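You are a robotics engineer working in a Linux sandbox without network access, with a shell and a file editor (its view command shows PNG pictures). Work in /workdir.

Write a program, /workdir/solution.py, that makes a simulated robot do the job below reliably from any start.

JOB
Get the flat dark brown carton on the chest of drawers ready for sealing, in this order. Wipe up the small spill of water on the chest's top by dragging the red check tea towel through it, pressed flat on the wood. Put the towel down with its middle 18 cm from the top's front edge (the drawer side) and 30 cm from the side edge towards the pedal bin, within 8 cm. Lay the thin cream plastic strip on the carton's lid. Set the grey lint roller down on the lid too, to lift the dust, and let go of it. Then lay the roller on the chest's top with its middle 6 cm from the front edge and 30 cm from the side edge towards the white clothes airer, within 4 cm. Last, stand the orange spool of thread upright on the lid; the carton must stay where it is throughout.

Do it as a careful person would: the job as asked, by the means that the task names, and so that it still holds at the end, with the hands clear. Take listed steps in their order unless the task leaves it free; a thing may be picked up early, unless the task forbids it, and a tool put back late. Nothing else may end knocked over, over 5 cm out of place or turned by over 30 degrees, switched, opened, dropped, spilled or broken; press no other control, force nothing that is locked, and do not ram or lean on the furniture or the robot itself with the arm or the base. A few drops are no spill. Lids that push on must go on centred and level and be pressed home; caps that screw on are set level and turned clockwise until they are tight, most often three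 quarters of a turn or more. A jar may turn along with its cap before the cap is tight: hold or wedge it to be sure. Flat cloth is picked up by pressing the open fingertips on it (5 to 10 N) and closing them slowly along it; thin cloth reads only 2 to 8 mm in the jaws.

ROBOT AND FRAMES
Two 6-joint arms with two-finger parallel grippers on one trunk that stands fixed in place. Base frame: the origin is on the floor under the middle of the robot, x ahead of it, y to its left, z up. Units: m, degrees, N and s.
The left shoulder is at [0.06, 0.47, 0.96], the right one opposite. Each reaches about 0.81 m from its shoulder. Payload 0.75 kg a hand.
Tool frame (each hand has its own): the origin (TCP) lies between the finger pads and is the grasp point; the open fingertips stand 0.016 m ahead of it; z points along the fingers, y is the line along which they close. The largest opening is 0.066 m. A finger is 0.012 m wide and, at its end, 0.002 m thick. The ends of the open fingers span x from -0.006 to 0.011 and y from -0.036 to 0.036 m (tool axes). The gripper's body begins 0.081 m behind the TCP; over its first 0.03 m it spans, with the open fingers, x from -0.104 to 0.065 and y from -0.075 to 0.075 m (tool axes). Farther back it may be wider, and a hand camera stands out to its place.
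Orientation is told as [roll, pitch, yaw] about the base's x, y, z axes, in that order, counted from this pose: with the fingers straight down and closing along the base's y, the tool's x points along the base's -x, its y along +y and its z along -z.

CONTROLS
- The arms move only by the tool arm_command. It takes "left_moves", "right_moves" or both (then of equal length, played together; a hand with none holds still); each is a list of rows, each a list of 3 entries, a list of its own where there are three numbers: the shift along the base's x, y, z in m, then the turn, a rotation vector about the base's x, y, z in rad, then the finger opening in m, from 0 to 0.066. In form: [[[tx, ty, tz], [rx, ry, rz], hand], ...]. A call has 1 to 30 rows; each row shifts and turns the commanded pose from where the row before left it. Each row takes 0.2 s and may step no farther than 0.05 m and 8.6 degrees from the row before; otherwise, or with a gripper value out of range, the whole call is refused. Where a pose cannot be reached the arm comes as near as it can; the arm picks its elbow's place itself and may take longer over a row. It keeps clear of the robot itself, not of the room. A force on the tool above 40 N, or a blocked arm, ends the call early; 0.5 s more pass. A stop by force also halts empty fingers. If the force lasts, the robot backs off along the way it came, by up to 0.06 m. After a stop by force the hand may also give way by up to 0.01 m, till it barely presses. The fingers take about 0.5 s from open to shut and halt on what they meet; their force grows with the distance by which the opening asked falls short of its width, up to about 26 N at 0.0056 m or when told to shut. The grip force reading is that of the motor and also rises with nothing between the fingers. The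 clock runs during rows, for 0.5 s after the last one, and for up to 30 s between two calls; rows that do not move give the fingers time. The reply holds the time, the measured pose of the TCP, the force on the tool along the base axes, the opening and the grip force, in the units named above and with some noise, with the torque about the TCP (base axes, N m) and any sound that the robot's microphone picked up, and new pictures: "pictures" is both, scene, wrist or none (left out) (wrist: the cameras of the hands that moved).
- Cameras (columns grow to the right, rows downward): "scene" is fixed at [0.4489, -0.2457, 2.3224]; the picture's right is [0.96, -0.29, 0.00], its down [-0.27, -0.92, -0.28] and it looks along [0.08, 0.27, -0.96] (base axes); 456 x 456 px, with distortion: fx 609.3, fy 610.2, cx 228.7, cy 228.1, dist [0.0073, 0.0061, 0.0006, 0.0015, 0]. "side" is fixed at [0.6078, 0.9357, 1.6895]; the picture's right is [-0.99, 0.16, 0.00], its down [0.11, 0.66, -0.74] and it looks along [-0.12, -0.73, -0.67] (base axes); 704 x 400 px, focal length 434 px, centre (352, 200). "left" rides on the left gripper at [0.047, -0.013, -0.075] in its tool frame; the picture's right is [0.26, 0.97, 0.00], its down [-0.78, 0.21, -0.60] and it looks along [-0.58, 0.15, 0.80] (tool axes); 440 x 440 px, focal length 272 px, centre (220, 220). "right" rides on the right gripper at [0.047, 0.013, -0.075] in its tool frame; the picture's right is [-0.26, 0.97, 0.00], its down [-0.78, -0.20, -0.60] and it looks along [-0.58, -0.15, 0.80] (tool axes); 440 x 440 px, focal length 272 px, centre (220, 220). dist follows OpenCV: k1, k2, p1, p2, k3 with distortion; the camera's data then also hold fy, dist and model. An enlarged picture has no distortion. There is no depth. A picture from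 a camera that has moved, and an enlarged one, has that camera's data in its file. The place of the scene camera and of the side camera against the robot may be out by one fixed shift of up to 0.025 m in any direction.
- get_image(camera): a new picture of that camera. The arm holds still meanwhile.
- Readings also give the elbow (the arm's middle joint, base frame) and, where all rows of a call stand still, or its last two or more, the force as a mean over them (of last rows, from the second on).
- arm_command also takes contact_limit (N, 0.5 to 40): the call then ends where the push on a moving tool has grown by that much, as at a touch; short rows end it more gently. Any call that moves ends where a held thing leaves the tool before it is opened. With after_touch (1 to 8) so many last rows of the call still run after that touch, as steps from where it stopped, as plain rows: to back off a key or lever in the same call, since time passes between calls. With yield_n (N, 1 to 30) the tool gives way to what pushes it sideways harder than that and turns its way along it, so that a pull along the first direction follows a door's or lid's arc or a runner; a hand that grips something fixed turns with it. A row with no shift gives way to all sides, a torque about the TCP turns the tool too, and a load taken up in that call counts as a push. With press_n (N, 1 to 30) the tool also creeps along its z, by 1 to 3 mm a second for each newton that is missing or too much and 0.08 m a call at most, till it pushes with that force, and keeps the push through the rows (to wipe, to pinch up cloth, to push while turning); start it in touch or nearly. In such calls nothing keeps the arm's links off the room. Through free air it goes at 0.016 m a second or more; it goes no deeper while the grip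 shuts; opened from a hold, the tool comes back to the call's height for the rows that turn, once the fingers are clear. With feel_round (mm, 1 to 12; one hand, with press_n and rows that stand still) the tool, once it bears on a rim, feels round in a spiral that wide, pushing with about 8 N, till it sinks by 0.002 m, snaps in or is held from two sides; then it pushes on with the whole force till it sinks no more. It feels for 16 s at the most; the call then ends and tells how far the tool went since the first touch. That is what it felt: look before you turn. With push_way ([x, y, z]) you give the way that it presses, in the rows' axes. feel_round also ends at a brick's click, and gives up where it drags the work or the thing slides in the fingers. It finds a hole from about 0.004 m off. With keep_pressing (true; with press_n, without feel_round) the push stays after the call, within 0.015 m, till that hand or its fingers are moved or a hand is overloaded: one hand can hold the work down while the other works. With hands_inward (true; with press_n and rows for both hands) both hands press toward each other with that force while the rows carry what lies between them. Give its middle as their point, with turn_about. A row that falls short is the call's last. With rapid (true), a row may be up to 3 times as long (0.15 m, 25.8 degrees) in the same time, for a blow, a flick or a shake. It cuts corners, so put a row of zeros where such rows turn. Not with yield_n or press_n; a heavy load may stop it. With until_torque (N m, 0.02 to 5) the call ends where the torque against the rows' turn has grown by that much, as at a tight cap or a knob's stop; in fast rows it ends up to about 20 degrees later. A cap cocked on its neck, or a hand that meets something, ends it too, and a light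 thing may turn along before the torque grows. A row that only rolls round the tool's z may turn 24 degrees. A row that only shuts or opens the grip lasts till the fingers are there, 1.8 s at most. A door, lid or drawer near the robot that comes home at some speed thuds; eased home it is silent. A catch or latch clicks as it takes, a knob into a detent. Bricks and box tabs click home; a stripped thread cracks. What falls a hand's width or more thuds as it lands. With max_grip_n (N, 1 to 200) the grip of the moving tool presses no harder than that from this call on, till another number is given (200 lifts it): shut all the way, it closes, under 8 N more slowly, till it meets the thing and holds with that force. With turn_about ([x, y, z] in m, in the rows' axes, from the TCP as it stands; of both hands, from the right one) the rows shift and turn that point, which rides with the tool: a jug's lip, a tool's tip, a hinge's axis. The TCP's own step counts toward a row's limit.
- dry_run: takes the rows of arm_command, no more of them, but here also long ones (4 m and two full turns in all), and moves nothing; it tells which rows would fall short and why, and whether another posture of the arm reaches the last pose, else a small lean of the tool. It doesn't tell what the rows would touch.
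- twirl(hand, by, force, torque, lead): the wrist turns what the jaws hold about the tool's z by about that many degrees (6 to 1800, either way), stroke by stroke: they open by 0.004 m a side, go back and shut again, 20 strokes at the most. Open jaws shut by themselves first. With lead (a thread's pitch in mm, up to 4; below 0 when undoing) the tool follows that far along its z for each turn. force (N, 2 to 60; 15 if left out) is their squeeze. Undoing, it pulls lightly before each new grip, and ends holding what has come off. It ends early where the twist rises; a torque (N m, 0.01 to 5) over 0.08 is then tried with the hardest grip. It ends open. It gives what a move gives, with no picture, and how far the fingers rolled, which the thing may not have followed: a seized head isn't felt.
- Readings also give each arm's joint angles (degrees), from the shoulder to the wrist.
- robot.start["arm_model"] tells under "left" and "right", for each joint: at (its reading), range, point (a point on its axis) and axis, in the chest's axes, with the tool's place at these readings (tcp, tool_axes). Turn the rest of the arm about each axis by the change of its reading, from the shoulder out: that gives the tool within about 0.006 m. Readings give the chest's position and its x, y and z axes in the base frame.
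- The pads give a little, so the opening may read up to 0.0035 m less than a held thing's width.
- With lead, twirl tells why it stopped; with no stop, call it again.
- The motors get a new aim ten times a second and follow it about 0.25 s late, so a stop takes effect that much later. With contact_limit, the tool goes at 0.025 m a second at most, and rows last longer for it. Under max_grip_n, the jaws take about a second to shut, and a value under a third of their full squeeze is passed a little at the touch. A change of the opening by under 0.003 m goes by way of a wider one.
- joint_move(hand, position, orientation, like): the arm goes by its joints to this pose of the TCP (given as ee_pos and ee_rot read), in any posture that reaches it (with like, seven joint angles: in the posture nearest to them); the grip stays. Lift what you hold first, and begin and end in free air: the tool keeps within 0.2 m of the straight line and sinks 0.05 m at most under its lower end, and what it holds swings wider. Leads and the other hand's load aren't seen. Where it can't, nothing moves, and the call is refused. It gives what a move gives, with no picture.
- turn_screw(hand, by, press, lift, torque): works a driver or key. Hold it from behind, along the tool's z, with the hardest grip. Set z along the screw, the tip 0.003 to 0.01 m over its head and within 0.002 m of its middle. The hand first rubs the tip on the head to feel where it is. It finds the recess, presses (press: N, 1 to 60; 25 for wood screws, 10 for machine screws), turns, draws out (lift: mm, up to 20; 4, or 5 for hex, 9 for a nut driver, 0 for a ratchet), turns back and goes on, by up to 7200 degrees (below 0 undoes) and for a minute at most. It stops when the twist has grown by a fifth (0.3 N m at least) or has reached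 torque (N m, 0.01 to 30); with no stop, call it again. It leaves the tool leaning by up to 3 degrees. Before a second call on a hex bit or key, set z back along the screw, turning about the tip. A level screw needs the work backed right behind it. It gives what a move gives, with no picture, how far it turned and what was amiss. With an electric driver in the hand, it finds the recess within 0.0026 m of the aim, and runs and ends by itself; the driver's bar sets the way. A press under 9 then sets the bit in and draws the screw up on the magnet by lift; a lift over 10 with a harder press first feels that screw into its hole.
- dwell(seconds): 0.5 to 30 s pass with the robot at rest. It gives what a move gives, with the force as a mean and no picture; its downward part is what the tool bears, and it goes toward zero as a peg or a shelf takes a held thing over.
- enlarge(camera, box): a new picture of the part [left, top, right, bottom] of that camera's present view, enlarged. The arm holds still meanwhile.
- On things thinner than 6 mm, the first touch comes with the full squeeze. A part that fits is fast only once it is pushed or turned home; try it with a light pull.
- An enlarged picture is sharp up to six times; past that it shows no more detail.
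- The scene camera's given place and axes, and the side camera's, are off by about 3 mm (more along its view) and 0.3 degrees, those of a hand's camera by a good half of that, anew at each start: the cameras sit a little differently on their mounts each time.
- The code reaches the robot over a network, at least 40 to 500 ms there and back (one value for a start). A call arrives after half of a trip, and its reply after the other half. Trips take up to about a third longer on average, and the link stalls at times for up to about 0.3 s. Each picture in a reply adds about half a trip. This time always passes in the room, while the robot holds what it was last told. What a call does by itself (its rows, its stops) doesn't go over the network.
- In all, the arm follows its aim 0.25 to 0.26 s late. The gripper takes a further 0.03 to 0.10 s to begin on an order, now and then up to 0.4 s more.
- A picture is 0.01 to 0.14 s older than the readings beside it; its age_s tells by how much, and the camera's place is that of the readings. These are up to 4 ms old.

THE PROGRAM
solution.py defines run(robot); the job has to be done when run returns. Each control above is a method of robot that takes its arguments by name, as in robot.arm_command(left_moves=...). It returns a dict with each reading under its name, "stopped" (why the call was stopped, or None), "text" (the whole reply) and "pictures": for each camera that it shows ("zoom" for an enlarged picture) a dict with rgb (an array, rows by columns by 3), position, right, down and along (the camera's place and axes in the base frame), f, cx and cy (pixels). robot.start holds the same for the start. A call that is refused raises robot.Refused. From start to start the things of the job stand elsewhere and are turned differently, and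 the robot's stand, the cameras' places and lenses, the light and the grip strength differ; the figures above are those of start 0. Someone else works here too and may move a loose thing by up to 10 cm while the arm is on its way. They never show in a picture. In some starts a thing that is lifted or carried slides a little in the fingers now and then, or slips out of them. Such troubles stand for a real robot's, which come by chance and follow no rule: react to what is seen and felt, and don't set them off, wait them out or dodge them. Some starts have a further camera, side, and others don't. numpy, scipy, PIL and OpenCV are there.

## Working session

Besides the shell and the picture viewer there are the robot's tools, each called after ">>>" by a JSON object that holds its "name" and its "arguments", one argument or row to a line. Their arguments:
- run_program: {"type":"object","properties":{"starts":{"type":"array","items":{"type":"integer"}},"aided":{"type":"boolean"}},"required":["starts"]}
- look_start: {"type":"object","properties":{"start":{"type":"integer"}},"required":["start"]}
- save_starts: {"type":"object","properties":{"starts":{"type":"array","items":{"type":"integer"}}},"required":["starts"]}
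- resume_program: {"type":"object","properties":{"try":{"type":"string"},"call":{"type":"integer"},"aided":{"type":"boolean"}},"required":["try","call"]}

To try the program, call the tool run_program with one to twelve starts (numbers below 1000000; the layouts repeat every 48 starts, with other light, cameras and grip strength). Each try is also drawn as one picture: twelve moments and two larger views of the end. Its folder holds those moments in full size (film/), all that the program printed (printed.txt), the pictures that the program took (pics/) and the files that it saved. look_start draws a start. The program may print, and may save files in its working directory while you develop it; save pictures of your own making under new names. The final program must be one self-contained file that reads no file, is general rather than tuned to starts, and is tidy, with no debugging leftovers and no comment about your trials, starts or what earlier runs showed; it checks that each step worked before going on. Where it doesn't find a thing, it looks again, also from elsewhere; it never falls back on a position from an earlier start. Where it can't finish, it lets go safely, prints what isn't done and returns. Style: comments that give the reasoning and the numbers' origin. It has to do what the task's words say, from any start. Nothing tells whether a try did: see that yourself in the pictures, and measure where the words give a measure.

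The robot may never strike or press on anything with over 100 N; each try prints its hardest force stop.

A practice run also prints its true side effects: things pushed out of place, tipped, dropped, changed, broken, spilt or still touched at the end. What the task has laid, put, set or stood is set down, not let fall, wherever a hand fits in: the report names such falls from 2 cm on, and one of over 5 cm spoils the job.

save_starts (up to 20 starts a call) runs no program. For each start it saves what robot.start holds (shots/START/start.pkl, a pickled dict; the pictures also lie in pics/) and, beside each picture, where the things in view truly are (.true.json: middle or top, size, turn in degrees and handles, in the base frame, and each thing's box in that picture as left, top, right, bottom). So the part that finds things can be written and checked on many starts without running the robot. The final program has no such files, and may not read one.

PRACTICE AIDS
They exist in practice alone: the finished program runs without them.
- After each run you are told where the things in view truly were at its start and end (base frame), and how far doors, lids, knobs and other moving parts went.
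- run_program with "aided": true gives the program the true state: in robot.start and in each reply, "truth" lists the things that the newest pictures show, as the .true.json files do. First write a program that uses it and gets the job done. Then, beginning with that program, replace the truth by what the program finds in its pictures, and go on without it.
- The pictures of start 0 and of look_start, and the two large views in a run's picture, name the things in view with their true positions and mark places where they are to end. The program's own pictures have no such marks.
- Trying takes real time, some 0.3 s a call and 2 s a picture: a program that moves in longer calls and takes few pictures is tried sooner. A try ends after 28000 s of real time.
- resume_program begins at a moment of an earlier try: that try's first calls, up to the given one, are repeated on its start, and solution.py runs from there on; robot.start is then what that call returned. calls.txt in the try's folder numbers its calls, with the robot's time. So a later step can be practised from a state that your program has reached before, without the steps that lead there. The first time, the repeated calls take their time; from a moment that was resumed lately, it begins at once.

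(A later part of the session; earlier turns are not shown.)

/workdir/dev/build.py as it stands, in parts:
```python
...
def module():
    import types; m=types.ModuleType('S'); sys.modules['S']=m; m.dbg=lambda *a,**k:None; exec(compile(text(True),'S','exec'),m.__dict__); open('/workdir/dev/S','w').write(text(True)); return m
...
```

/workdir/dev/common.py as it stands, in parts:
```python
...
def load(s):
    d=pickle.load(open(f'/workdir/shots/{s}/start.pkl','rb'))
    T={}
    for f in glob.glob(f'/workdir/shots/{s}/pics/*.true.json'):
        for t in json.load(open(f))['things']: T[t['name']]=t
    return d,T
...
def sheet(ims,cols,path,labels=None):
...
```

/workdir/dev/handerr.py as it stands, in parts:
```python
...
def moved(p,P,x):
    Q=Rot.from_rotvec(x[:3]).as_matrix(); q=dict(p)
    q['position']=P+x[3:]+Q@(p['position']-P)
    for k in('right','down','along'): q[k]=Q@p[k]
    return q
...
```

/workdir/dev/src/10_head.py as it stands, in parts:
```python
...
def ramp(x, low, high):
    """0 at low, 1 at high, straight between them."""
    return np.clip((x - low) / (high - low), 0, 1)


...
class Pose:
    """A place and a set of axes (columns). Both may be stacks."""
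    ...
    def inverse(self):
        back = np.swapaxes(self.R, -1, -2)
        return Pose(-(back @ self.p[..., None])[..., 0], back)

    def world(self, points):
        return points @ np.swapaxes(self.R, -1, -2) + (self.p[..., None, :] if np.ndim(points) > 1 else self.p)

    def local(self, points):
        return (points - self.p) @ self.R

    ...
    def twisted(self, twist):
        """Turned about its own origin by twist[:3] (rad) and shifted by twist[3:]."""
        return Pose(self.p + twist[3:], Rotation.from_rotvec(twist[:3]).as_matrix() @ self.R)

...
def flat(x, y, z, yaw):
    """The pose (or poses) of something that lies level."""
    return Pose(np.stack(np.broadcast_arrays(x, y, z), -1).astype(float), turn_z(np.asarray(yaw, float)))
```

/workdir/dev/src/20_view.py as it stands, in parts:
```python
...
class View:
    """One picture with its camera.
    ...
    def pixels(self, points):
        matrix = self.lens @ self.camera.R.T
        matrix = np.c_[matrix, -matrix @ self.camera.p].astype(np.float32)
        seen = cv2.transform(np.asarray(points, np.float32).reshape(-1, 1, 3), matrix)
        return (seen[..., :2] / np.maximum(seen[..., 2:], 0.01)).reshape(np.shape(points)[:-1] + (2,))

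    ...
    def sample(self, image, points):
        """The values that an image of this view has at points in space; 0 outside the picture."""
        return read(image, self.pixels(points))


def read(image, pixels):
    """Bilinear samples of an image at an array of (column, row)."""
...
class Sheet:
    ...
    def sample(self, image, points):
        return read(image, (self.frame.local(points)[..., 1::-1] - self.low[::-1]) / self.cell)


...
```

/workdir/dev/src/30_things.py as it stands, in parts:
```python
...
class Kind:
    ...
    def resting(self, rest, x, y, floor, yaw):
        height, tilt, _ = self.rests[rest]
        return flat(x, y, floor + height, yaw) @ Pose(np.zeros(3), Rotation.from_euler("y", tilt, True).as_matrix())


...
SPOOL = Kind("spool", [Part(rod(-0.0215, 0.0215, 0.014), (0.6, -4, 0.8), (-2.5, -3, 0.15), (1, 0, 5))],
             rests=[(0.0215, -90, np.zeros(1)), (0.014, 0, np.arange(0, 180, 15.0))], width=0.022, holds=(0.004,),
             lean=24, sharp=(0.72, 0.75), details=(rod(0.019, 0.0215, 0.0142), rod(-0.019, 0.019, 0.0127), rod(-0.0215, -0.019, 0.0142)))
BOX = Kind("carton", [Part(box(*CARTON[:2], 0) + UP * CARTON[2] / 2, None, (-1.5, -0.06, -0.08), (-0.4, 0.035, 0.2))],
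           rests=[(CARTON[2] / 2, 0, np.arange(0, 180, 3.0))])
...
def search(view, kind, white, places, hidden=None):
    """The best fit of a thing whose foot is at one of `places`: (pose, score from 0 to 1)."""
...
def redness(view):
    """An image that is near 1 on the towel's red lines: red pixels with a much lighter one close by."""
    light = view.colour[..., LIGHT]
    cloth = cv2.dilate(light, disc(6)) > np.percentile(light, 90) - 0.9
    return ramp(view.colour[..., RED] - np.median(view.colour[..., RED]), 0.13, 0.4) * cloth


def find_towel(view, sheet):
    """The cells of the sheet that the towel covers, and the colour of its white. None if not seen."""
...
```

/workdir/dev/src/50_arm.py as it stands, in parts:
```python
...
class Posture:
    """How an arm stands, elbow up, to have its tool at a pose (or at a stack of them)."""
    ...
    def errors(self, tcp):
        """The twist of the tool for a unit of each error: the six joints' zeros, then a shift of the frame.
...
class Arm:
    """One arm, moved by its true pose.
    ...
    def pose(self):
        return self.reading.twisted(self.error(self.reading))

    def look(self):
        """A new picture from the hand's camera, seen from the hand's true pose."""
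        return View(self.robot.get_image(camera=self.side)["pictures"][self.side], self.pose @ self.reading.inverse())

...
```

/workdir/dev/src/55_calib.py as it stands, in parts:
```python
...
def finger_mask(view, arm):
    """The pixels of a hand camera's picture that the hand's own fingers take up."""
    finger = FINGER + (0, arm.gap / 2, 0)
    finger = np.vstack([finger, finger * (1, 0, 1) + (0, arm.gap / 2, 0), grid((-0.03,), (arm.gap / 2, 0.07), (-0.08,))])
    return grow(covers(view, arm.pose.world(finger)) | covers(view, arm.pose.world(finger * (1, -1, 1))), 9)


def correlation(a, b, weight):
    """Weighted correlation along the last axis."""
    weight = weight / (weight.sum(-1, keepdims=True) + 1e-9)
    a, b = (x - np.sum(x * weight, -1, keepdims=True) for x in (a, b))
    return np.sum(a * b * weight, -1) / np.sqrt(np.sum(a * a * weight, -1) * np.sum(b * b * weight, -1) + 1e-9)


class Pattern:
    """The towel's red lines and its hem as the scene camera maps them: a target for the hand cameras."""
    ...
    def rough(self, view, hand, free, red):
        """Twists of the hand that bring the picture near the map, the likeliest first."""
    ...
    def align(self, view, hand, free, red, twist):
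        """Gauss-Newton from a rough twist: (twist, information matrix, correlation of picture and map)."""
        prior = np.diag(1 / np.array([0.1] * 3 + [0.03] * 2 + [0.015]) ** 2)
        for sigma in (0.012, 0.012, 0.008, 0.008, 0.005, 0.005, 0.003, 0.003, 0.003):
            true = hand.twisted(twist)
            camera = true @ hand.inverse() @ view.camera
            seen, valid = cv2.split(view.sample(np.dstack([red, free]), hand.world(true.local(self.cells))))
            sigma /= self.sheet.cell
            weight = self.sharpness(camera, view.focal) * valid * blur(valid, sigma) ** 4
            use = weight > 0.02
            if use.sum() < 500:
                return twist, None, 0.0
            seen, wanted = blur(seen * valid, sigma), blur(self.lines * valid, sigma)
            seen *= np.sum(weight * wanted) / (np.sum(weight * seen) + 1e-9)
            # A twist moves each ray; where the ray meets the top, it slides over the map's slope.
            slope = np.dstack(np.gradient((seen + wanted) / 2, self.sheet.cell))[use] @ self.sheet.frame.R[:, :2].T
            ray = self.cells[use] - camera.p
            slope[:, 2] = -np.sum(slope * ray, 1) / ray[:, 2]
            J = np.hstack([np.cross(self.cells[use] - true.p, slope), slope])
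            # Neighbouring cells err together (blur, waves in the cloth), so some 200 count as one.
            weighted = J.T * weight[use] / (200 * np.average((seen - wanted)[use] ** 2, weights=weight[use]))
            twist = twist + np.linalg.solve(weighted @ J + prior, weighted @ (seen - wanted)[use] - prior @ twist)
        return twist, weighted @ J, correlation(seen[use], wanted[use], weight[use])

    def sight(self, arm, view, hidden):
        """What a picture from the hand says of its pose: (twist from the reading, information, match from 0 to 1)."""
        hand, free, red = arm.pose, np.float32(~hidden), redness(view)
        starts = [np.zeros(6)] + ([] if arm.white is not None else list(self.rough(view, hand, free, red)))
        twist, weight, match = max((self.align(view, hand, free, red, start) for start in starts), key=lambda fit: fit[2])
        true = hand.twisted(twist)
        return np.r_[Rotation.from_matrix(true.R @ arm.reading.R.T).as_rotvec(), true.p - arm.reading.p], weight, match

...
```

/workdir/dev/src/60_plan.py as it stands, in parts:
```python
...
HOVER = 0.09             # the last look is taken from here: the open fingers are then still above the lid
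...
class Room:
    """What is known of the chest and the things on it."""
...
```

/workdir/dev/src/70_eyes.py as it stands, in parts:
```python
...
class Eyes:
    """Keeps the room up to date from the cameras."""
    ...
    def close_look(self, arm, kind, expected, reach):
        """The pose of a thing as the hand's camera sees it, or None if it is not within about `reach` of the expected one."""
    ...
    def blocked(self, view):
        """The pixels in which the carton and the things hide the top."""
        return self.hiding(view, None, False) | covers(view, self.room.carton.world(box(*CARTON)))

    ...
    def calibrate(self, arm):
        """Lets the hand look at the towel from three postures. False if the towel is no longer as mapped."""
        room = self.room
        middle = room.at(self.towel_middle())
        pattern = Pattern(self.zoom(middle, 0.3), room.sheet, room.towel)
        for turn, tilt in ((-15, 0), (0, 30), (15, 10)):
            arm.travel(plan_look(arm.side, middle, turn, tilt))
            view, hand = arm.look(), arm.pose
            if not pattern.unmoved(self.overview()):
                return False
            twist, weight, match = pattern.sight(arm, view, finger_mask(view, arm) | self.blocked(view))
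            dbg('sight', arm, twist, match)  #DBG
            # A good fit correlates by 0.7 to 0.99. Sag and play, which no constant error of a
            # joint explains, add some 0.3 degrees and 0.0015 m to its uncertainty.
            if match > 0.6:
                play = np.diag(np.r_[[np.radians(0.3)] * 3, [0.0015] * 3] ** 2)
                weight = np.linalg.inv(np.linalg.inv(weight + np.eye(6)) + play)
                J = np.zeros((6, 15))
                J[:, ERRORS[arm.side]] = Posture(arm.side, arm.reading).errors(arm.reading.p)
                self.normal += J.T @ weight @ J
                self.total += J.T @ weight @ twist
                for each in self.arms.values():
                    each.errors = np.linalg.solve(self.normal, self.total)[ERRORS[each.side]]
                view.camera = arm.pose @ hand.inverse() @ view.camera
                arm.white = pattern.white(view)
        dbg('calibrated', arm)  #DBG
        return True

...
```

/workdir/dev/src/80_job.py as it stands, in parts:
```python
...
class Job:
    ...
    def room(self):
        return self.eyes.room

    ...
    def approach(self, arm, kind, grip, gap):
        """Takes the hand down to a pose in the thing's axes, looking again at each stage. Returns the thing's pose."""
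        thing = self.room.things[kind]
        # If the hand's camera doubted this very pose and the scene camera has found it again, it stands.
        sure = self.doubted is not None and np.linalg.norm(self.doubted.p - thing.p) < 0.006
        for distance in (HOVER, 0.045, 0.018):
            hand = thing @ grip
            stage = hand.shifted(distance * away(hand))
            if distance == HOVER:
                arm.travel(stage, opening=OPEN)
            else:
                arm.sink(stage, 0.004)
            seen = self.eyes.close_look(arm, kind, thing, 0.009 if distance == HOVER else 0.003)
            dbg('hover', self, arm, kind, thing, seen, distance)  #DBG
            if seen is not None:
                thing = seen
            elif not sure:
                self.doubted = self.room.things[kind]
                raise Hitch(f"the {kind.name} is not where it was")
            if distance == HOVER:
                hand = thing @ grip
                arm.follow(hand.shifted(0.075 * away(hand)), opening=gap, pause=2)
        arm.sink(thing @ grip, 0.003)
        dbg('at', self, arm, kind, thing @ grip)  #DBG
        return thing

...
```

```bash
cd /workdir/dev; cat moves.py; grep -n -A14 "plan spool" ../runs/027_start22/log.txt | head -16 | cut -c1-150; python - <<'E'
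import pickle
L=pickle.load(open('/workdir/runs/027_start24/log.pkl','rb'))
for n,k,T,r in L:
    if 75<k<118 and 'pictures' in r: print(k,n,list(r['pictures']),r.get('clock'),[t['centre'] for t in r.get('truth',[]) if t['name']=='plastic strip'])
E
sed -n '/plan roller/,/survey/p' ../runs/027_start24/log.txt | head -34 | cut -c1-140
```

```text
import re,glob,sys,numpy as np
for f in sorted(sum((glob.glob(f'/workdir/runs/{p}*/log.txt') for p in sys.argv[1:]),[])):
    last=None; ev=[]; plan=''
    for l in open(f):
        if ' plan ' in l: plan=' '.join(l.split()[3:6])
        if 'HITCH' in l: ev.append(l.split('HITCH')[1].strip())
        if 'STOP' in l and 'force' in l: print(f[14:26],'STOP',l[:110])
        if ' survey towel' in l:
            cur={k:(np.array(list(map(int,p.split()))),y) for k,p,y in re.findall(r'\| (\w+) \[(.*?)\]y(\S+)',l)}
            if last:
                for k in cur:
                    d=np.linalg.norm(cur[k][0]-last[k][0])
                    if d>6 and (ev or k not in plan) or (ev and k in plan): print(f[14:26],l.split()[0],plan,'|',k,last[k][0],last[k][1],'->',cur[k][0],cur[k][1],round(d),[e[-14:] for e in ev])
            last=cur; ev=[]; plan=''
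177:161 290.1 plan spool right  c3 g62 x4 t30 l0 r0.39/0.51 >[115 -304 97] y-0
178-162 300.8     mv r 7 [-20 -434 176] e[2 -2 -1] 1.4d F [11, 10, 10] g 0.0659 r0.426    
179-163 302.5     mv r 4 [4 -410 113] e[-4 -8 10] 2.0d F [2, -2, 8] g 0.0659 r0.391   IN[2 2 107]t0y90 
180-164 302.5   hover spool 90 0.41  moved [0 0 0] err[-3 0 0] tilt0
181-164 302.5 HITCH the spool is not where it was
182-165 304.6     mv r 4 [-27 -437 168] e[2 5 -19] 2.2d F [0, 2, -9] g 0.0659 r0.412    
183-166 306.7     mv r 7 [-248 -389 213] e[1 -5 13] 2.2d F [-2, -12, -14] g 0.0659 r0.484    
184-168 306.7   find roller 0.00/0.90 err[-1 5 -1] -0deg tilt1
185-169 306.7   find spool 0.00/0.84 err[-3 0 0] tilt0
186-170 306.7   find strip 0.00/1.00 err[-1 0 0] 0deg tilt0
187-170 306.7 survey towel [213 111] true [205 98 3]y t carton err[-1 -0 0] -0deg tilt0 [250 -260 37]y-180.0 t0 | strip [238 -244 81]y135.0 t0 | rolle
188-170 306.7 again stand the spool on the lid
189:170 306.7 plan spool right  c3 g62 x4 t30 l0 r0.39/0.51 >[115 -304 97] y-0
190-171 316.4     mv r 7 [-21 -425 173] e[1 7 -4] 1.8d F [10, 10, 9] g 0.0659 r0.429    
191-172 317.9     mv r 4 [4 -407 113] e[-4 -5 10] 1.7d F [0, 2, 8] g 0.0659 r0.393   IN[3 -1 106]t0y90 
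192-173 317.9   hover spool 90 0.41  moved [0 0 0] err[-3 0 0] tilt0
80 get_image ['scene'] None [[0.578, -0.049, 1.031]]
81 enlarge ['zoom'] None [[0.578, -0.049, 1.031]]
82 enlarge ['zoom'] None [[0.578, -0.049, 1.031]]
83 enlarge ['zoom'] None [[0.578, -0.049, 1.031]]
86 get_image ['left'] None [[0.578, -0.049, 1.031]]
89 get_image ['left'] None [[0.578, -0.049, 1.031]]
91 get_image ['left'] None [[0.578, -0.049, 1.031]]
100 get_image ['left'] None [[0.578, -0.049, 1.031]]
111 get_image ['scene'] None [[0.644, -0.049, 1.031]]
112 enlarge ['zoom'] None [[0.644, -0.049, 1.031]]
113 enlarge ['zoom'] None [[0.644, -0.049, 1.031]]
114 enlarge ['zoom'] None [[0.644, -0.049, 1.031]]
117 get_image ['left'] None [[0.644, -0.049, 1.031]]
 83 128.5 plan roller left  c18 g65 x61 t43 l16 r0.40/0.55 >[144 -260 101] y120
 84 146.8     mv l 21 [5 483 178] e[-4 4 1] 1.4d F [-12, -16, -10] g 0.0659 r0.526    
 85 148.6     mv l 6 [43 414 86] e[2 6 -7] 1.2d F [13, 13, 3] g 0.0659 r0.451   IN[-59 1 133]t0y96 
 86 148.6   hover roller 90 0.94  moved [-1 -4 2] err[-2 4 2] -0deg tilt0
 87 150.3     mv l 3 [45 396 84] e[-1 -0 0] 0.4d F [14, 14, 2] g 0.0659 r0.440   IN[-47 2 119]t0y96 
 88 151.5     mv l 3 [54 378 64] e[0 1 2] 0.3d F [13, 12, 1] g 0.0659 r0.424   IN[-47 -0 91]t0y96 
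 89 151.5   hover roller 45 0.93  moved [0 1 0] err[-2 5 2] 0deg tilt0
 90 153.1     mv l 3 [60 360 44] e[-1 -1 2] 0.7d F [12, 10, 1] g 0.0659 r0.409   IN[-47 1 63]t0y96 
 91 153.1   hover roller 18 0.92  moved [0 1 1] err[-2 5 2] 0deg tilt0
 92 154.6     mv l 2 [64 350 35] e[-1 -1 5] 1.0d F [6, 5, 5] g 0.0659 r0.402   IN[-45 1 49]t0y96 
 93 155.4     mv l 1 [65 350 34] e[0 -1 4] 0.6d F [1, 2, 7] g 0.0659 r0.401   IN[-45 -0 48]t0y96 
 94 156.2     mv l 1 [66 350 30] e[1 -1 0] 0.4d F [-1, -1, 6] g 0.0659 r0.401   IN[-48 0 45]t0y96 
 94 156.2   at off(tool) [-1 1 1] [74 285 26]y96.0 t0
 95 158.1     mv l 5 [66 350 28]  F [3, 4, 8] g 0.0507 r0.401   IN[-48 -1 44]t0y96 
 96 158.8     mv l 1 [66 350 28]  F [3, 3, 7] g 0.0507 r0.401   IN[-48 -1 44]t0y96 
 96 158.8   closed 0.0507 [73 285 26]y96.0 t0
 97 160.2     mv l 4 [64 351 48] e[-1 0 -17] 2.7d F [-1, -1, -11] g 0.0507 r0.414   IN[-48 0 45]t3y96 
 98 161.6     mv l 4 [69 355 140] e[4 4 -2] 0.1d F [0, 0, -11] g 0.0507 r0.463   IN[-49 1 45]t1y96 
 99 166.8     mv l 23 [102 -199 147] e[-3 -2 6] 3.3d F [-16, 21, -13] g 0.0507 r0.558   IN[-49 -9 40]t3y119 
100 166.8   over IN[-49 -9 40]t4y119 held [-46 -0 39]
101 167.9     mv l 2 [115 -210 133] e[-0 -2 7] 0.7d F [2, -3, 7] g 0.0507 r0.557   IN[-49 -9 40]t1y120 
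102 168.7     mv l 1 [114 -209 125] e[-0 -1 0] 0.2d F [2, -4, 8] g 0.0507 r0.555   IN[-49 -9 40]t0y120 
103 169.7     mv l 2 [115 -209 107] e[0 -0 -3] 0.4d F [4, -6, 7] g 0.0507 r0.548   IN[-49 -9 40]t0y120 
104 170.5     mv l 1 [116 -210 102] e[2 -2 2] 0.3d F [12, -16, 13] g 0.0506 r0.545   IN[-48 -10 40]t0y120 
104 170.5   down off(tool) [-3 1 0] [139 -269 100]y120.0 t0
105 172.9     mv l 4 [117 -209 103]  F [2, -2, 3] g 0.0584 r0.545   IN[-49 -11 41]t0y119 
106 174.0     mv l 2 [115 -207 103] e[-2 3 -12] 1.2d F [-11, 14, -8] g 0.0584 r0.546   IN[-52 -10 42]t0y119 
107 175.6     mv l 5 [118 -209 121] e[1 0 4] 0.3d F [-14, 19, -9] g 0.0653 r0.553   IN[-38 -17 54]t0y119 
108 177.0     mv l 4 [92 -187 147] e[5 -6 -13] 0.7d F [15, -19, 6] g 0.0653 r0.539   IN[-44 -12 96]t0y119 
109 178.0     mv l 2 [66 -163 190] e[2 -1 3] 0.2d F [14, -18, 8] g 0.0653 r0.534    
110 180.4     mv l 9 [-259 -16 217] e[-6 -2 17] 1.3d F [2, -14, 10] g 0.0653 r0.493    
112 180.4   find roller 0.00/0.94 err[-1 3 -0] -0deg tilt0
113 180.4   find spool 0.00/0.83 err[-1 -2 0] tilt0
114 180.4   find strip 0.00/1.00 err[1 -1 0] -0deg tilt0
```

```bash
cd /workdir/dev; sed -n 192,203p ../runs/027_start22/log.txt | cut -c1-130; cat v_hover.py
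```

```text
173 317.9   hover spool 90 0.41  moved [0 0 0] err[-3 0 0] tilt0
174 320.8     mv r 3 [12 -397 87] e[-0 -1 -3] 0.6d F [-2, -2, 3] g 0.0622 r0.391   IN[-2 -2 77]t0y90 
175 322.2     mv r 3 [25 -386 66] e[2 -0 2] 0.2d F [0, -1, 6] g 0.0622 r0.391   IN[2 -1 51]t0y90 
176 322.2   hover spool 45 0.38 (+0.04@4) moved [0 0 0] err[-3 0 0] tilt0
177 324.1     mv r 3 [34 -377 43] e[2 -1 2] 0.2d F [3, 0, 8] g 0.0622 r0.389   IN[1 1 24]t0y90 
178 324.1   hover spool 18 0.48  moved [0 0 0] err[-3 -1 0] tilt0
179 325.7     mv r 2 [39 -369 26] e[-0 0 1] 0.3d F [1, 0, 9] g 0.062 r0.387   IN[-1 -2 6]t1y90 
179 325.7   at off(tool) [-1 0 -0] [41 -368 22]y90.0 t1
180 327.9     mv r 5 [39 -368 25]  F [-2, -2, 4] g 0.0199 r0.386   IN[-1 17 5]t1y88 
181 328.8     mv r 1 [39 -368 25]  F [-2, -2, 4] g 0.0199 r0.386   IN[-1 17 4]t1y88 
181 328.8   closed 0.0199 [27 -354 22]y88.0 t1
182 330.2     mv r 3 [35 -371 38] e[-4 -1 -23] 3.1d F [0, 1, -10] g 0.0198 r0.401   IN[-1 18 5]t4y89 
from common import *; import sys,build; S=build.module()
K={k.name:k for k in(S.STRIP,S.ROLLER,S.SPOOL)}; N={'strip':'plastic strip','roller':'lint roller','spool':'thread spool'}
def hovers(runs,kind=None):
    for run in runs:
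        log=pickle.load(open(f'/workdir/runs/{run}/log.pkl','rb')); last=None
        for name,n,T,r in log:
            if name!='hover' or kind and r['kind']!=kind: continue
            key=(r['kind'],tuple(np.round(r['old'][0]/0.02)),r.get('dist'))
            if key==last: continue
            last=key
            class R: start=r['reply']
            arm=S.Arm(R,r['side']); arm.errors=r['errors']; arm.view=lambda arm=arm,r=r:S.View(r['reply']['pictures'][arm.side],arm.pose@arm.reading.inverse())
            yield run,n,T,r,arm,K[r['kind']],S.Pose(*r['old'])
def draw(im,v,k,p,c):
    for part in k.parts: cv2.polylines(im,[np.round(v.pixels(S.outline(p.world(part.corners),v.camera.p,80)[0])).astype(np.int32)],True,c,1)
if __name__=='__main__':
    ims=[];L=[]
    for run,n,T,r,arm,k,old in hovers(sys.argv[2:],sys.argv[1] if sys.argv[1]!='all' else None):
        v=arm.view(); im=r['reply']['pictures'][arm.side]['rgb'].copy()
        new,sc=S.refine(v,k,old,0.009,3,S.finger_mask(v,arm),S.edge_score,True)
        draw(im,v,k,old,(255,0,0)); draw(im,v,k,new,(0,255,0)); ims.append(im[:300]); L.append(f'{run[4:]} {n} {sc:.2f}')
    sheet(ims,4,'../v/t.png',L)
```

```bash
cd /workdir/dev; grep -e sight -e " cal " -e "plan " -e "hover .* 90" -e closed -e " at off" ../runs/027_start22/log.txt | cut -c1-130; python v_hover.py spool 027_start22
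```

```text
 10  17.4   sight left [-0.5 -1.  -1.5] [5 20 4] 0.96
 13  22.2   sight left [-0.2 -0.8 -1.6] [4 19 5] 0.91
 16  24.8   sight left [-0.5 -0.7 -1.7] [5 19 4] 0.95
 16  24.8   cal [0.2, -0.2, -0.2, -0.7, -0.6, 1.7, 3.0, 21.0, 1.4] shift [6 18 0]
 21  31.7   sight right [-7.5 -6.5 -5.4] [45 36 7] 0.71
 24  36.7   sight right [-5.  -5.7 -5.6] [29 33 5] 0.24
 27  39.2   sight right [-5.  -6.2 -3.2] [51 30 1] 0.11
 27  39.2   cal [-0.8, 0.3, -0.2, -8.7, -0.5, 0.8, 4.8, 25.7, 2.0] shift [6 18 0]
 71 126.6 plan strip left  c12 g34 x74 t50 l0 r0.45/0.56 >[235 -244 81] y135
 74 151.4   hover strip 90 1.00  moved [-5 -1 1] err[-6 -0 1] -1deg tilt0
 81 159.9   at off(tool) [1 -1 -0] [9 -240 6]y85.0 t0
 83 162.8   closed 0.0125 [9 -240 6]y85.0 t0
101 184.7 plan roller left  c15 g66 x60 t46 l8 r0.36/0.55 >[145 -274 101] y120
104 208.3   hover roller 90 0.90  moved [2 -3 2] err[1 4 2] -1deg tilt0
111 216.8   at off(tool) [-1 -0 -1] [41 303 26]y110.0 t0
113 219.7   closed 0.0498 [41 302 26]y110.0 t0
131 245.2 plan roller left  c6 g66 x60 t50 l0 r0.54/0.48 >[55 -100 25] y70
134 254.9   hover roller 90 0.93  moved [-2 -1 1] err[-5 2 0] -1deg tilt0
140 262.3   at off(tool) [0 -0 0] [151 -279 101]y121.0 t0
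142 265.6   closed 0.0506 [150 -281 101]y120.0 t0
161 290.1 plan spool right  c3 g62 x4 t30 l0 r0.39/0.51 >[115 -304 97] y-0
164 302.5   hover spool 90 0.41  moved [0 0 0] err[-3 0 0] tilt0
170 306.7 plan spool right  c3 g62 x4 t30 l0 r0.39/0.51 >[115 -304 97] y-0
173 317.9   hover spool 90 0.41  moved [0 0 0] err[-3 0 0] tilt0
179 325.7   at off(tool) [-1 0 -0] [41 -368 22]y90.0 t1
181 328.8   closed 0.0199 [27 -354 22]y88.0 t1
```

View /workdir/v/t.png

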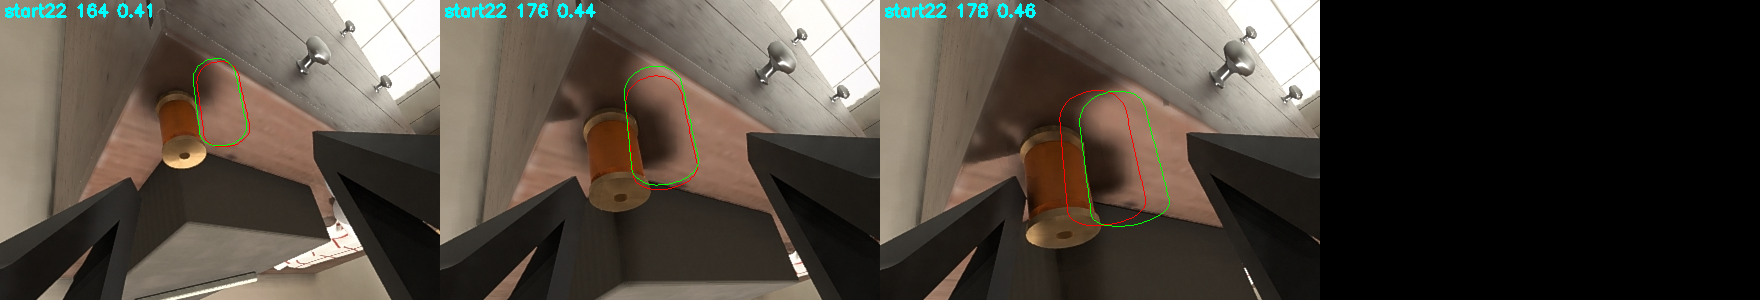

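```bash
cd /workdir/dev; cat t_cal.py | head -60; grep -h " sight " ../runs/01[3-6]*/log.txt ../runs/027*/log.txt | awk '{print $NF}' | sort -n | awk '{a[NR]=$1} END{print NR; for(i=1;i<=30;i++) printf "%s ",a[i]; print ""; print a[int(NR/2)]}'; for f in ../runs/01[3-6]*/log.txt ../runs/027*/log.txt; do awk -v f=$f '/ sight /{if($NF<0.8)b=1; s=s" "substr($4,1,1)$NF} END{if(b) print f,s}' $f; done
```

```text
from common import *; import build,time,sys; S=build.module()
np.set_printoptions(precision=1,suppress=True,linewidth=200)
ims=[];L=[]
for s in [1,29,3,7]:
    log=pickle.load(open(f'../runs/005_start{s}/log.pkl','rb')); T={t['name']:t for t in log[0][1]['truth']}
    sc=[r for t,r in log if t=='scene'][0]['pictures']['scene']; ch,mv=S.find_chest(sc)
    z=S.View([r for t,r in log if t=='towel'][0]['pictures']['zoom'],mv); sh=S.Sheet(ch,(0,-0.4),(0.446,0.4),0.002)
    tw,white=S.find_towel(z,sh); pat=S.Pattern(z,sh,tw)
    O=np.array(T['chest of drawers top']['top'])-[0.223,0,0]; c=T['brown carton']
    blocks=[S.flat(*(np.array(c['centre'])+ch.p-O),c['yaw']).world(S.box(*S.CARTON))]
    for h in('left','right'):
        R=[r for t,r in log if t=='pose' and h in r['pictures']]; out=[]
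        for r in R:
            a=S.Arm(type('R',(),{'start':r}),h); t=time.time()
            x,W,m=pat.sight(a,blocks); out.append((a,x,W,m,time.time()-t))
        good=[o for o in out if o[3]>0.7]
        A=S.Arm(type('R',(),{'start':r}),h)
        fl=np.diag(np.r_[[np.radians(0.3)]*3,[0.0015]*3]**2)
        for a,x,W,m,_ in good: A.note(a.reply); A.learn(x,np.linalg.inv(np.linalg.inv(W+np.eye(6))+fl))
        print(s,h,'shift',(ch.p-O)[:2]*1000,'err',A.errors*[1,.6,.6,3,2,2.5,15,15,4])
        for a,x,W,m,dt in out:
            e=x-A.error(a.reading); sd=np.sqrt(np.diag(np.linalg.inv(W+np.eye(6)))) if W is not None else np.zeros(6)
            if m<0.8 or np.abs(e[3:]).max()>0.004: print(f'   m {m:.2f} res',np.degrees(e[:3]),e[3:]*1000,'sd',np.degrees(sd[:3]),sd[3:]*1000,round(dt,1))
        E=np.array([x-A.error(a.reading) for a,x,*_ in good]); print('   n',len(good),len(out),'rms',np.degrees(E[:,:3].std(0)).round(2).tolist(),E[:,3:].std(0)*1000,'median match',np.median([o[3] for o in out]).round(2))
        a=out[0][0]; a.errors=A.errors; v=a.view(); im=a.reply['pictures'][h]['rgb'].copy(); fm=S.finger_mask(v,a); im[fm]=im[fm]//2+np.array([0,0,90],np.uint8)
        q=np.round(v.pixels(pat.cells[pat.lines>0.7])).astype(int); q=q[(q>=0).all(1)&(q<440).all(1)]; im[q[:,1],q[:,0]]=(0,255,0); ims.append(im)
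sheet(ims,4,'../v/t.png')
258
0.11 0.24 0.37 0.51 0.52 0.52 0.54 0.55 0.55 0.56 0.57 0.59 0.59 0.61 0.61 0.62 0.62 0.62 0.62 0.62 0.62 0.62 0.63 0.64 0.64 0.64 0.65 0.65 0.66 0.66 
0.88
../runs/013_start0/log.txt  l0.96 l0.94 l0.96 r0.87 r0.81 r0.68
../runs/013_start1/log.txt  l0.93 l0.91 l0.94 r0.82 r0.79 r0.70
../runs/013_start10/log.txt  l0.97 l0.94 l0.97 r0.52 r0.66 r0.54
../runs/013_start13/log.txt  r0.92 r0.90 r0.93 l0.76 l0.78 l0.82
../runs/013_start6/log.txt  l0.88 l0.91 l0.91 r0.62 r0.67 r0.52
../runs/013_start7/log.txt  l0.93 l0.91 l0.92 r0.73 r0.73 r0.59
../runs/014_start11/log.txt  l0.91 l0.92 l0.93 r0.75 r0.66 r0.55
../runs/014_start14/log.txt  l0.89 l0.90 l0.92 r0.73 r0.74 r0.59
../runs/014_start17/log.txt  l0.98 l0.97 l0.98 r0.64 r0.66 r0.57
../runs/014_start2/log.txt  l0.94 l0.91 l0.94 r0.85 r0.83 r0.68
../runs/014_start21/log.txt  l0.96 l0.94 l0.94 r0.70 r0.74 r0.62
../runs/014_start25/log.txt  l0.88 l0.90 l0.91 r0.81 r0.79 r0.72
../runs/014_start26/log.txt  l0.92 l0.90 l0.94 r0.75 r0.76 r0.69
../runs/014_start31/log.txt  l0.95 l0.93 l0.95 r0.75 r0.73 r0.61
../runs/014_start35/log.txt  l0.97 l0.95 l0.98 r0.75 r0.79 r0.61
../runs/014_start8/log.txt  l0.95 l0.94 l0.95 r0.79 r0.70 r0.62
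../runs/014_start9/log.txt  l0.95 l0.93 l0.95 r0.70 r0.75 r0.64
../runs/015_start11/log.txt  l0.91 l0.92 l0.93 r0.73 r0.65 r0.55
../runs/015_start15/log.txt  l0.95 l0.90 l0.95 r0.76 r0.77 r0.67
../runs/015_start17/log.txt  l0.97 l0.97 l0.97 r0.68 r0.65 r0.56
../runs/015_start18/log.txt  l0.89 l0.86 l0.90 r0.76 r0.74 r0.68
../runs/015_start19/log.txt  l0.92 l0.88 l0.93 r0.51 r0.62 r0.64
../runs/015_start21/log.txt  l0.96 l0.94 l0.94 r0.70 r0.76 r0.63
../runs/015_start31/log.txt  l0.95 l0.92 l0.95 r0.75 r0.73 r0.62
../runs/015_start4/log.txt  l0.96 l0.91 l0.94 r0.78 r0.78 r0.72
../runs/015_start5/log.txt  l0.96 l0.90 l0.95 r0.37 r0.76 r0.76
../runs/027_start22/log.txt  l0.96 l0.91 l0.95 r0.71 r0.24 r0.11
../runs/027_start23/log.txt  l0.94 l0.92 l0.95 r0.86 r0.82 r0.77
../runs/027_start24/log.txt  l0.95 l0.92 l0.95 r0.78 r0.78 r0.72
../runs/027_start27/log.txt  r0.97 r0.95 r0.96 l0.74 l0.76 l0.79
../runs/027_start28/log.txt  l0.96 l0.93 l0.97 r0.62 r0.72 r0.62
../runs/027_start29/log.txt  l0.98 l0.95 l0.97 r0.78 r0.79 r0.76
../runs/027_start30/log.txt  l0.92 l0.92 l0.94 r0.69 r0.77 r0.67
../runs/027_start32/log.txt  l0.97 l0.95 l0.96 r0.81 r0.73 r0.71
../runs/027_start33/log.txt  l0.92 l0.91 l0.93 r0.82 r0.79 r0.71
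../runs/027_start34/log.txt  l0.97 l0.96 l0.98 r0.76 r0.77 r0.69
../runs/027_start54/log.txt  l0.93 l0.95 l0.95 r0.77 r0.87 r0.79
```

```bash
cd /workdir/dev; cat > t_sight.py <<'E'
from common import *; import build,time,sys; S=build.module()
np.set_printoptions(precision=1,suppress=True,linewidth=200)
def sights(run):
    """yields (eyes, pattern, [(arm-like reply, picture)]) for each calibrated arm"""
    log=pickle.load(open(f'/workdir/runs/{run}/log.pkl','rb')); out=[]; E=None
    for i,(name,n,T,r) in enumerate(log):
        if name=='survey' and E is None:
            E=S.Eyes.__new__(S.Eyes); E.room=S.Room(S.Pose(*r['chest'])); E.move=S.Pose(r['move'],np.eye(3)); E.white=r['white']
            sc=[x[3]['pictures']['scene'] for x in log[:i] if x[0]=='get_image'][-1]; E.scene=S.View(sc,E.move); E.room.towel=S.find_towel(E.scene,E.room.sheet)[0]
            sh=E.room.chest.p-(np.array(T['chest of drawers top']['top'])-[0.223,0,0]); P=lambda n:S.flat(*(T[n]['centre']+sh),T[n]['yaw'])
            E.room.carton=P('brown carton'); E.room.things={S.STRIP:P('plastic strip'),S.ROLLER:P('lint roller'),S.SPOOL:S.SPOOL.resting(0,*(T['thread spool']['centre']+sh)[:2],0.95,0)}; E.shift=sh
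        if name=='enlarge' and E is not None: z=r['pictures']['zoom']
        if name=='get_image' and 'scene' not in r['pictures']: pic=r['pictures']
        if name=='sight':
            out.append((r['side'],S.Pattern(S.View(z,E.move),E.room.sheet,E.room.towel),dict(r['reply'],pictures=pic),r['errors']))
    return E,out,log
def arm_of(side,reply,errors):
    class R: start=reply
    a=S.Arm(R,side); a.errors=np.array(errors,float); a.look=lambda:S.View(reply['pictures'][side],a.pose@a.reading.inverse()); return a
if __name__=='__main__':
    ims=[]
    for run in sys.argv[1:]:
        E,out,log=sights(run)
        for side,pat,reply,err in out[3:]:
            a=arm_of(side,reply,np.r_[np.zeros(6),out[3][3][6:]]); v=a.look(); hid=S.finger_mask(v,a)|E.blocked(v)
            x,W,m=pat.sight(a,v,hid); sd=np.sqrt(np.diag(np.linalg.inv(W+np.eye(6))))
            print(run,side,np.degrees(x[:3]),x[3:]*1000,round(m,2),'sd',np.degrees(sd[:3]),sd[3:]*1000)
            v=S.View(reply['pictures'][side],a.reading.twisted(x)@a.reading.inverse())
            im=reply['pictures'][side]['rgb'].copy(); im[hid]=im[hid]//2+np.array([0,0,90],np.uint8)
            q=np.round(v.pixels(pat.cells[pat.lines>0.7])).astype(int); q=q[(q>=0).all(1)&(q<440).all(1)]; im[q[:,1],q[:,0]]=(0,255,0)
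            cv2.polylines(im,[np.round(v.pixels(E.room.carton.world(S.BOX.parts[0].corners[[0,2,6,4]]))).astype(np.int32)],True,(255,255,0),1); ims.append(im)
    sheet(ims,3,'../v/t.png')
E
python t_sight.py 027_start22 015_start5
```

```text
027_start22 right [-7.5 -6.5 -5.4] [45.1 36.1  6.8] 0.71 sd [2.2 2.3 2.5] [27.8 21.8 31.5]
027_start22 right [-3.8 -3.2  3.6] [11.2 15.5 -4.1] 0.77 sd [0.4 0.4 0.5] [5.4 3.7 5.3]
027_start22 right [-3.2 -3.1  4.4] [13.9 15.1 -2.9] 0.63 sd [1.  0.9 1. ] [13.2  7.9 13. ]
015_start5 right [ 5.3 -3.2 -1.4] [44.5 22.4  8.5] 0.53 sd [1.9 2.2 2.4] [27.5 38.3 30.8]
015_start5 right [3.  0.9 0.7] [9.2 4.  8.6] 0.76 sd [0.4 0.4 0.6] [5.9 6.1 6.1]
015_start5 right [3.5 0.9 0.7] [11.4  8.5  7.1] 0.74 sd [0.5 0.5 0.7] [7.7 7.5 8. ]
```

View /workdir/v/t.png

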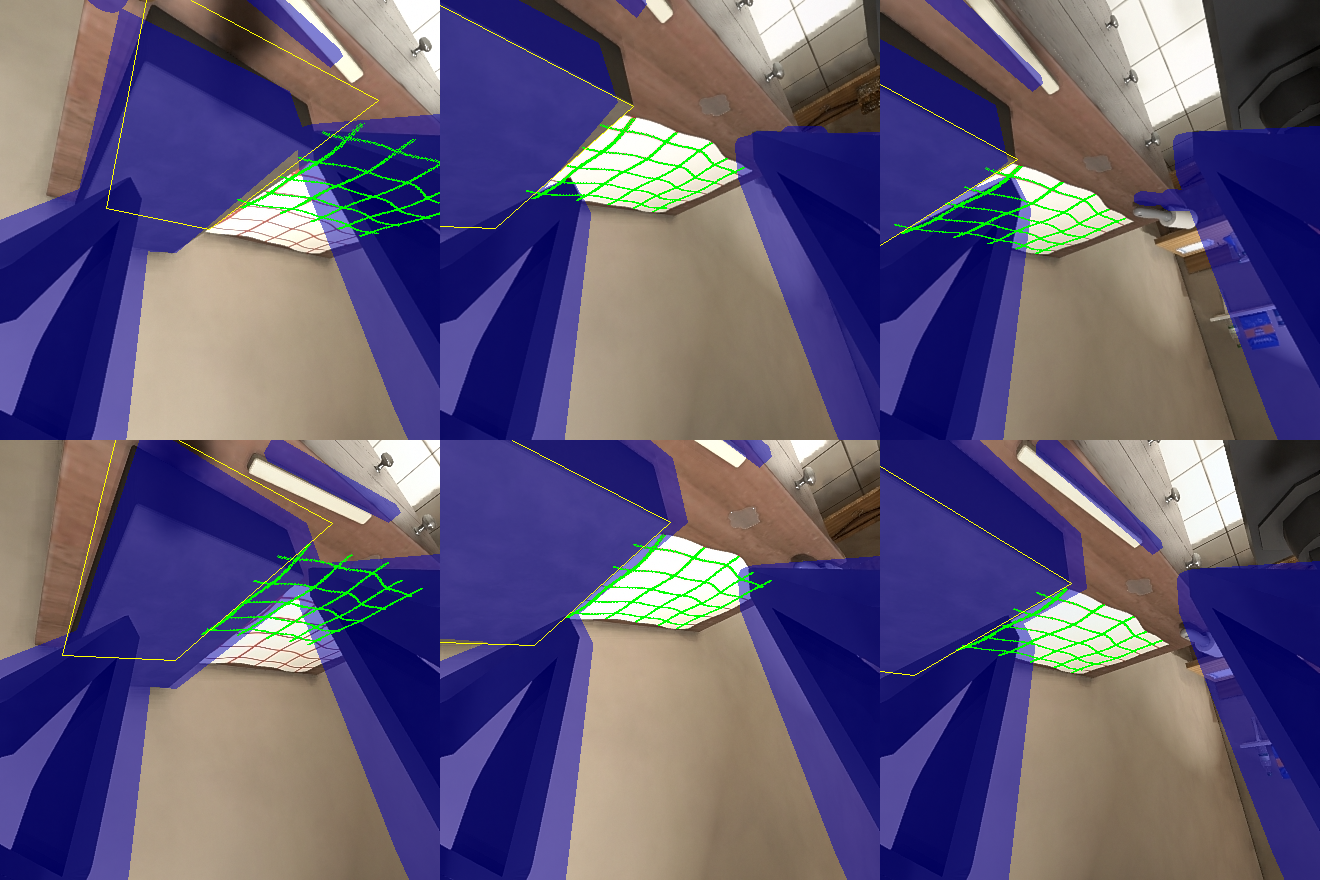

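```bash
cd /workdir/dev; cat > t_calq.py <<'E'
import re,glob,sys,numpy as np,collections
R=collections.defaultdict(list)
for f in sorted(sum((glob.glob(f'/workdir/runs/{p}*/log.txt') for p in sys.argv[1:]),[])):
    first=None
    for l in open(f):
        w=l.split()
        if ' sight ' in l and first is None: first=w[3]
        if ' plan ' in l: side=w[4]
        m=re.search(r'hover (\w+) (\d+) (\S+) .*moved \[(.*?)\] err\[(.*?)\]',l)
        if m and m[2]=='90' and float(m[3])>0.75:
            R[(m[1],'near' if side==first else 'far')].append((np.array(list(map(int,m[4].split()))),f[14:26]))
for k,v in sorted(R.items()):
    a=np.array([x[0] for x in v]); n=np.linalg.norm(a[:,:2],axis=1); print(k,len(v),'rms',np.sqrt((a**2).mean(0)).round(1),'worst',[(v[i][1],a[i].tolist()) for i in np.argsort(-n)[:4]])
E
python t_calq.py 014 015 016 027
```

```text
('roller', 'far') 28 rms [2.6 2.3 1.5] worst [('027_start32/', [4, -6, -1]), ('015_start17/', [5, 1, 2]), ('027_start23/', [5, 1, 2]), ('015_start11/', [-4, -3, -1])]
('roller', 'near') 47 rms [2.8 3.1 1.4] worst [('027_start32/', [2, 7, 0]), ('027_start24/', [5, 5, 2]), ('027_start60/', [4, -5, 2]), ('015_start15/', [2, -6, 1])]
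('spool', 'far') 28 rms [4.6 2.9 1. ] worst [('016_start20/', [11, -2, 3]), ('014_start12/', [-9, -1, 0]), ('027_start28/', [7, -2, 1]), ('027_start34/', [-7, 2, 1])]
('spool', 'near') 2 rms [1.6 6.4 0.7] worst [('015_start3/l', [-1, -9, 1]), ('027_start27/', [-2, 1, 0])]
('strip', 'far') 27 rms [3.  3.2 0.8] worst [('015_start17/', [8, 5, 1]), ('015_start19/', [5, 4, 1]), ('027_start32/', [1, -6, -1]), ('014_start21/', [1, 6, -1])]
('strip', 'near') 15 rms [4.2 4.3 1. ] worst [('014_start9/l', [2, -8, 1]), ('027_start24/', [8, 0, 1]), ('016_start20/', [6, -5, 1]), ('015_start20/', [6, -5, 1])]
```

```bash
cd /workdir/dev; cat > t_sight2.py <<'E'
from t_sight import *
import glob,os
runs=[f.split('/')[-2] for p in sys.argv[2:] for f in sorted(glob.glob(f'/workdir/runs/{p}*/log.pkl'))]
res=[]
for run in runs:
    try: E,out,log=sights(run)
    except Exception as e: print(run,'skip',e); continue
    if len(out)!=6: print(run,len(out)); continue
    for i,(side,pat,reply,err) in enumerate(out):
        a=arm_of(side,reply,np.r_[np.zeros(6),out[3][3][6:] if i>2 else np.zeros(3)]); v=a.look(); hid=S.finger_mask(v,a)|E.blocked(v)
        hand,free,red=a.pose,np.float32(~hid),S.redness(v); c=[]
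        for st in [np.zeros(6)]+list(pat.rough(v,hand,free,red)):
            tw,W,m=pat.align(v,hand,free,red,st)
            if W is None: continue
            true=hand.twisted(tw); x=np.r_[S.Rotation.from_matrix(true.R@a.reading.R.T).as_rotvec(),true.p-a.reading.p]
            share=np.mean(v.sample(free,hand.world(true.local(pat.cells[pat.towel]))))
            c.append((x,W,m,share))
        res.append((run,i,side,S.Posture(side,a.reading).errors(a.reading.p),c))
pickle.dump(res,open(sys.argv[1],'wb'))
E
(python t_sight2.py sA.pkl 013 014 & python t_sight2.py sB.pkl 015 027; wait) 2>&1 | tail
```

```text
(no output)
```

```bash
cd /workdir/dev; cat > t_sight3.py <<'E'
import pickle,numpy as np,collections,itertools
np.set_printoptions(precision=1,suppress=True,linewidth=200)
res=pickle.load(open('sA.pkl','rb'))+pickle.load(open('sB.pkl','rb')); G=collections.defaultdict(list)
for run,i,side,J,c in res: G[run,i//3].append((J,c))
play=np.diag(np.r_[[np.radians(0.3)]*3,[0.0015]*3]**2)
bad=collections.Counter(); M=[]; n=0
for (run,far),ss in G.items():
    # reference: best consistent triple
    best=None
    for combo in itertools.product(*[c+[None] for J,c in ss]):
        N,t,q,sc=np.eye(9),np.zeros(9),0,0
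        for (J,_),x in zip(ss,combo):
            if x is None: continue
            W=np.linalg.inv(np.linalg.inv(x[1]+np.eye(6))+play); N+=J.T@W@J; t+=J.T@W@x[0]; q+=x[0]@W@x[0]; sc+=x[2]*60
        e=np.linalg.solve(N,t); chi=q-t@e
        if best is None or sc-chi>best[0]: best=(sc-chi,e,chi,combo)
    e=best[1]; n+=1; M.append(best[2])
    for k,(J,c) in enumerate(ss):
        top=max(c,key=lambda x:x[2]); top2=max(c,key=lambda x:x[2]*min(x[3]/0.7,1)); d=top[0]-J@e; d2=top2[0]-J@e
        if np.degrees(np.linalg.norm(d[:3]))>2.5 or best[3][k] is None:
            bad[far,k]+=1; print(run,far,k,'m %.2f sh %.2f'%top[2:],np.degrees(d[:3]),'| by share',round(np.degrees(np.linalg.norm(d2[:3])),1),'| right one',None if best[3][k] is None else np.round(best[3][k][2:],2).tolist(),round(best[2]))
print(n,bad,np.percentile(M,[50,90,100]))
for far in(0,1):
  for k in range(3): print(far,k,'share',np.percentile([max(ss[k][1],key=lambda x:x[2])[3] for (r,f),ss in G.items() if f==far],[0,10,50])*100,'match',np.percentile([max(ss[k][1],key=lambda x:x[2])[2] for (r,f),ss in G.items() if f==far],[0,10,50])*100)
E
python t_sight3.py
```

```text
015_start5 1 0 m 0.53 sh 0.21 [ 2.1 -3.7 -2.2] | by share 4.8 | right one None 4
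027_start22 1 0 m 0.71 sh 0.18 [-3.4 -4.6 -9.1] | by share 5.7 | right one None 7
82 Counter({(1, 0): 2}) [ 4.3  7.1 15.9]
0 0 share [56.4 69.4 72.8] match [87.5 91.3 94.9]
0 1 share [71.1 73.4 79.8] match [86.1 90.1 91.9]
0 2 share [60.4 61.1 62.9] match [90.  92.2 94.5]
1 0 share [18.2 39.9 50.9] match [50.3 63.8 75.3]
1 1 share [63.9 75.5 78.3] match [61.6 65.7 76.1]
1 2 share [51.7 73.9 80.6] match [51.8 56.1 67.8]
```

```bash
cd /workdir/dev; python - <<'E'
p='src/55_calib.py'; t=open(p).read()
t=t.replace('''        return twist, weighted @ J, correlation(seen[use], wanted[use], weight[use])
''','''        # A fit that is out by a square of the check also correlates, but only by putting most of the towel behind a finger.
        return twist, weighted @ J, correlation(seen[use], wanted[use], weight[use]) * ramp(valid[self.towel].mean(), 0.15, 0.4)
''')
t=t.replace("(twist, information matrix, correlation of picture and map)","(twist, information matrix, match of picture and map)")
t=t.replace("starts = [np.zeros(6)] + ([] if arm.white is not None else list(self.rough(view, hand, free, red)))","starts = [np.zeros(6), *self.rough(view, hand, free, red)]")
open(p,'w').write(t)
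p='src/70_eyes.py'; t=open(p).read()
t=t.replace('''        """Lets the hand look at the towel from three postures. False if the towel is no longer as mapped."""''','''        """Lets the hand look at the towel from three postures, the best view first. False if the towel has been moved."""''')
t=t.replace("((-15, 0), (0, 30), (15, 10))","((0, 30), (-15, 0), (15, 10))")
t=t.replace('''            # A good fit correlates by 0.7 to 0.99. Sag and play, which no constant error of a
            # joint explains, add some 0.3 degrees and 0.0015 m to its uncertainty.
            if match > 0.6:''','''            # A true fit matches by 0.55 from afar and 0.95 from near by. Sag and play, which no
            # constant error of a joint explains, add some 0.3 degrees and 0.0015 m to its uncertainty.
            if match > 0.5:''')
open(p,'w').write(t)
p='src/80_job.py'; t=open(p).read()
t=t.replace('''        # If the hand's camera doubted this very pose and the scene camera has found it again, it stands.
        sure = self.doubted is not None and np.linalg.norm(self.doubted.p - thing.p) < 0.006
        for distance in (HOVER, 0.045, 0.018):
''','''        # If the hand's camera doubted this very pose and the scene camera has found it again, it is
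        # the hand that is off: it then searches more widely, and goes on even if it sees nothing.
        sure = self.doubted is not None and np.linalg.norm(self.doubted.p - thing.p) < 0.006
        for distance, reach in ((HOVER, 0.03 if sure else 0.012), (0.045, 0.003), (0.018, 0.003)):
''')
t=t.replace("self.eyes.close_look(arm, kind, thing, 0.009 if distance == HOVER else 0.003)","self.eyes.close_look(arm, kind, thing, reach)")
open(p,'w').write(t)
E
cat t_close.py; cat mkset2.py | head -30
```

```text
from mkset2 import *
out=[]
for k,b,c,v,q,h,s,t,pic in entries(sys.argv[1]):
    if c!='hover': continue
    pose,score=S.refine(v,k,q,0.009 if s>0.08 or b else 0.003,3,h,S.edge_score,True)
    along=np.outer(S.steps(0.1,0.004),pose.R[:,0]*(1,1,0))
    rival=pose.shifted(along[np.argmax(S.edge_score(v,k,pose,along,0.003,h))])
    rival,better=S.refine(v,k,rival,0.006,3,h,S.edge_score,True)
    if b: true=pose
    out.append((k.name,b,s,t,score,better,np.linalg.norm(rival.p-pose.p),true.local(pose.p)))
pickle.dump(out,open(sys.argv[1].replace('.pkl','_c.pkl'),'wb'))
"refined poses for the labelled sets"
from data import *
def entries(f):
    for a,b,c,pic,m,q,h,s,t in pickle.load(open(f,'rb')):
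        v=S.View(pic,S.Pose(*m)); yield K[a],b,c,v,S.Pose(*q),np.unpackbits(h)[:v.shape[0]*v.shape[1]].reshape(v.shape)>0,s,t,pic
if __name__=='__main__':
    out=[]
    for k,b,c,v,q,h,s,t,pic in entries(sys.argv[1]):
        if c=='zoom': p,sc=S.refine(v,k,q,0.003,1,h,S.edge_score)
        else: p,sc=S.refine(v,k,q,0.009 if s>0.08 or b==0 else 0.006,3,h,S.edge_score,True)
        out.append(((p.p,p.R),sc))
    pickle.dump(out,open(sys.argv[1].replace('.pkl','_r.pkl'),'wb')); print(len(out))
```

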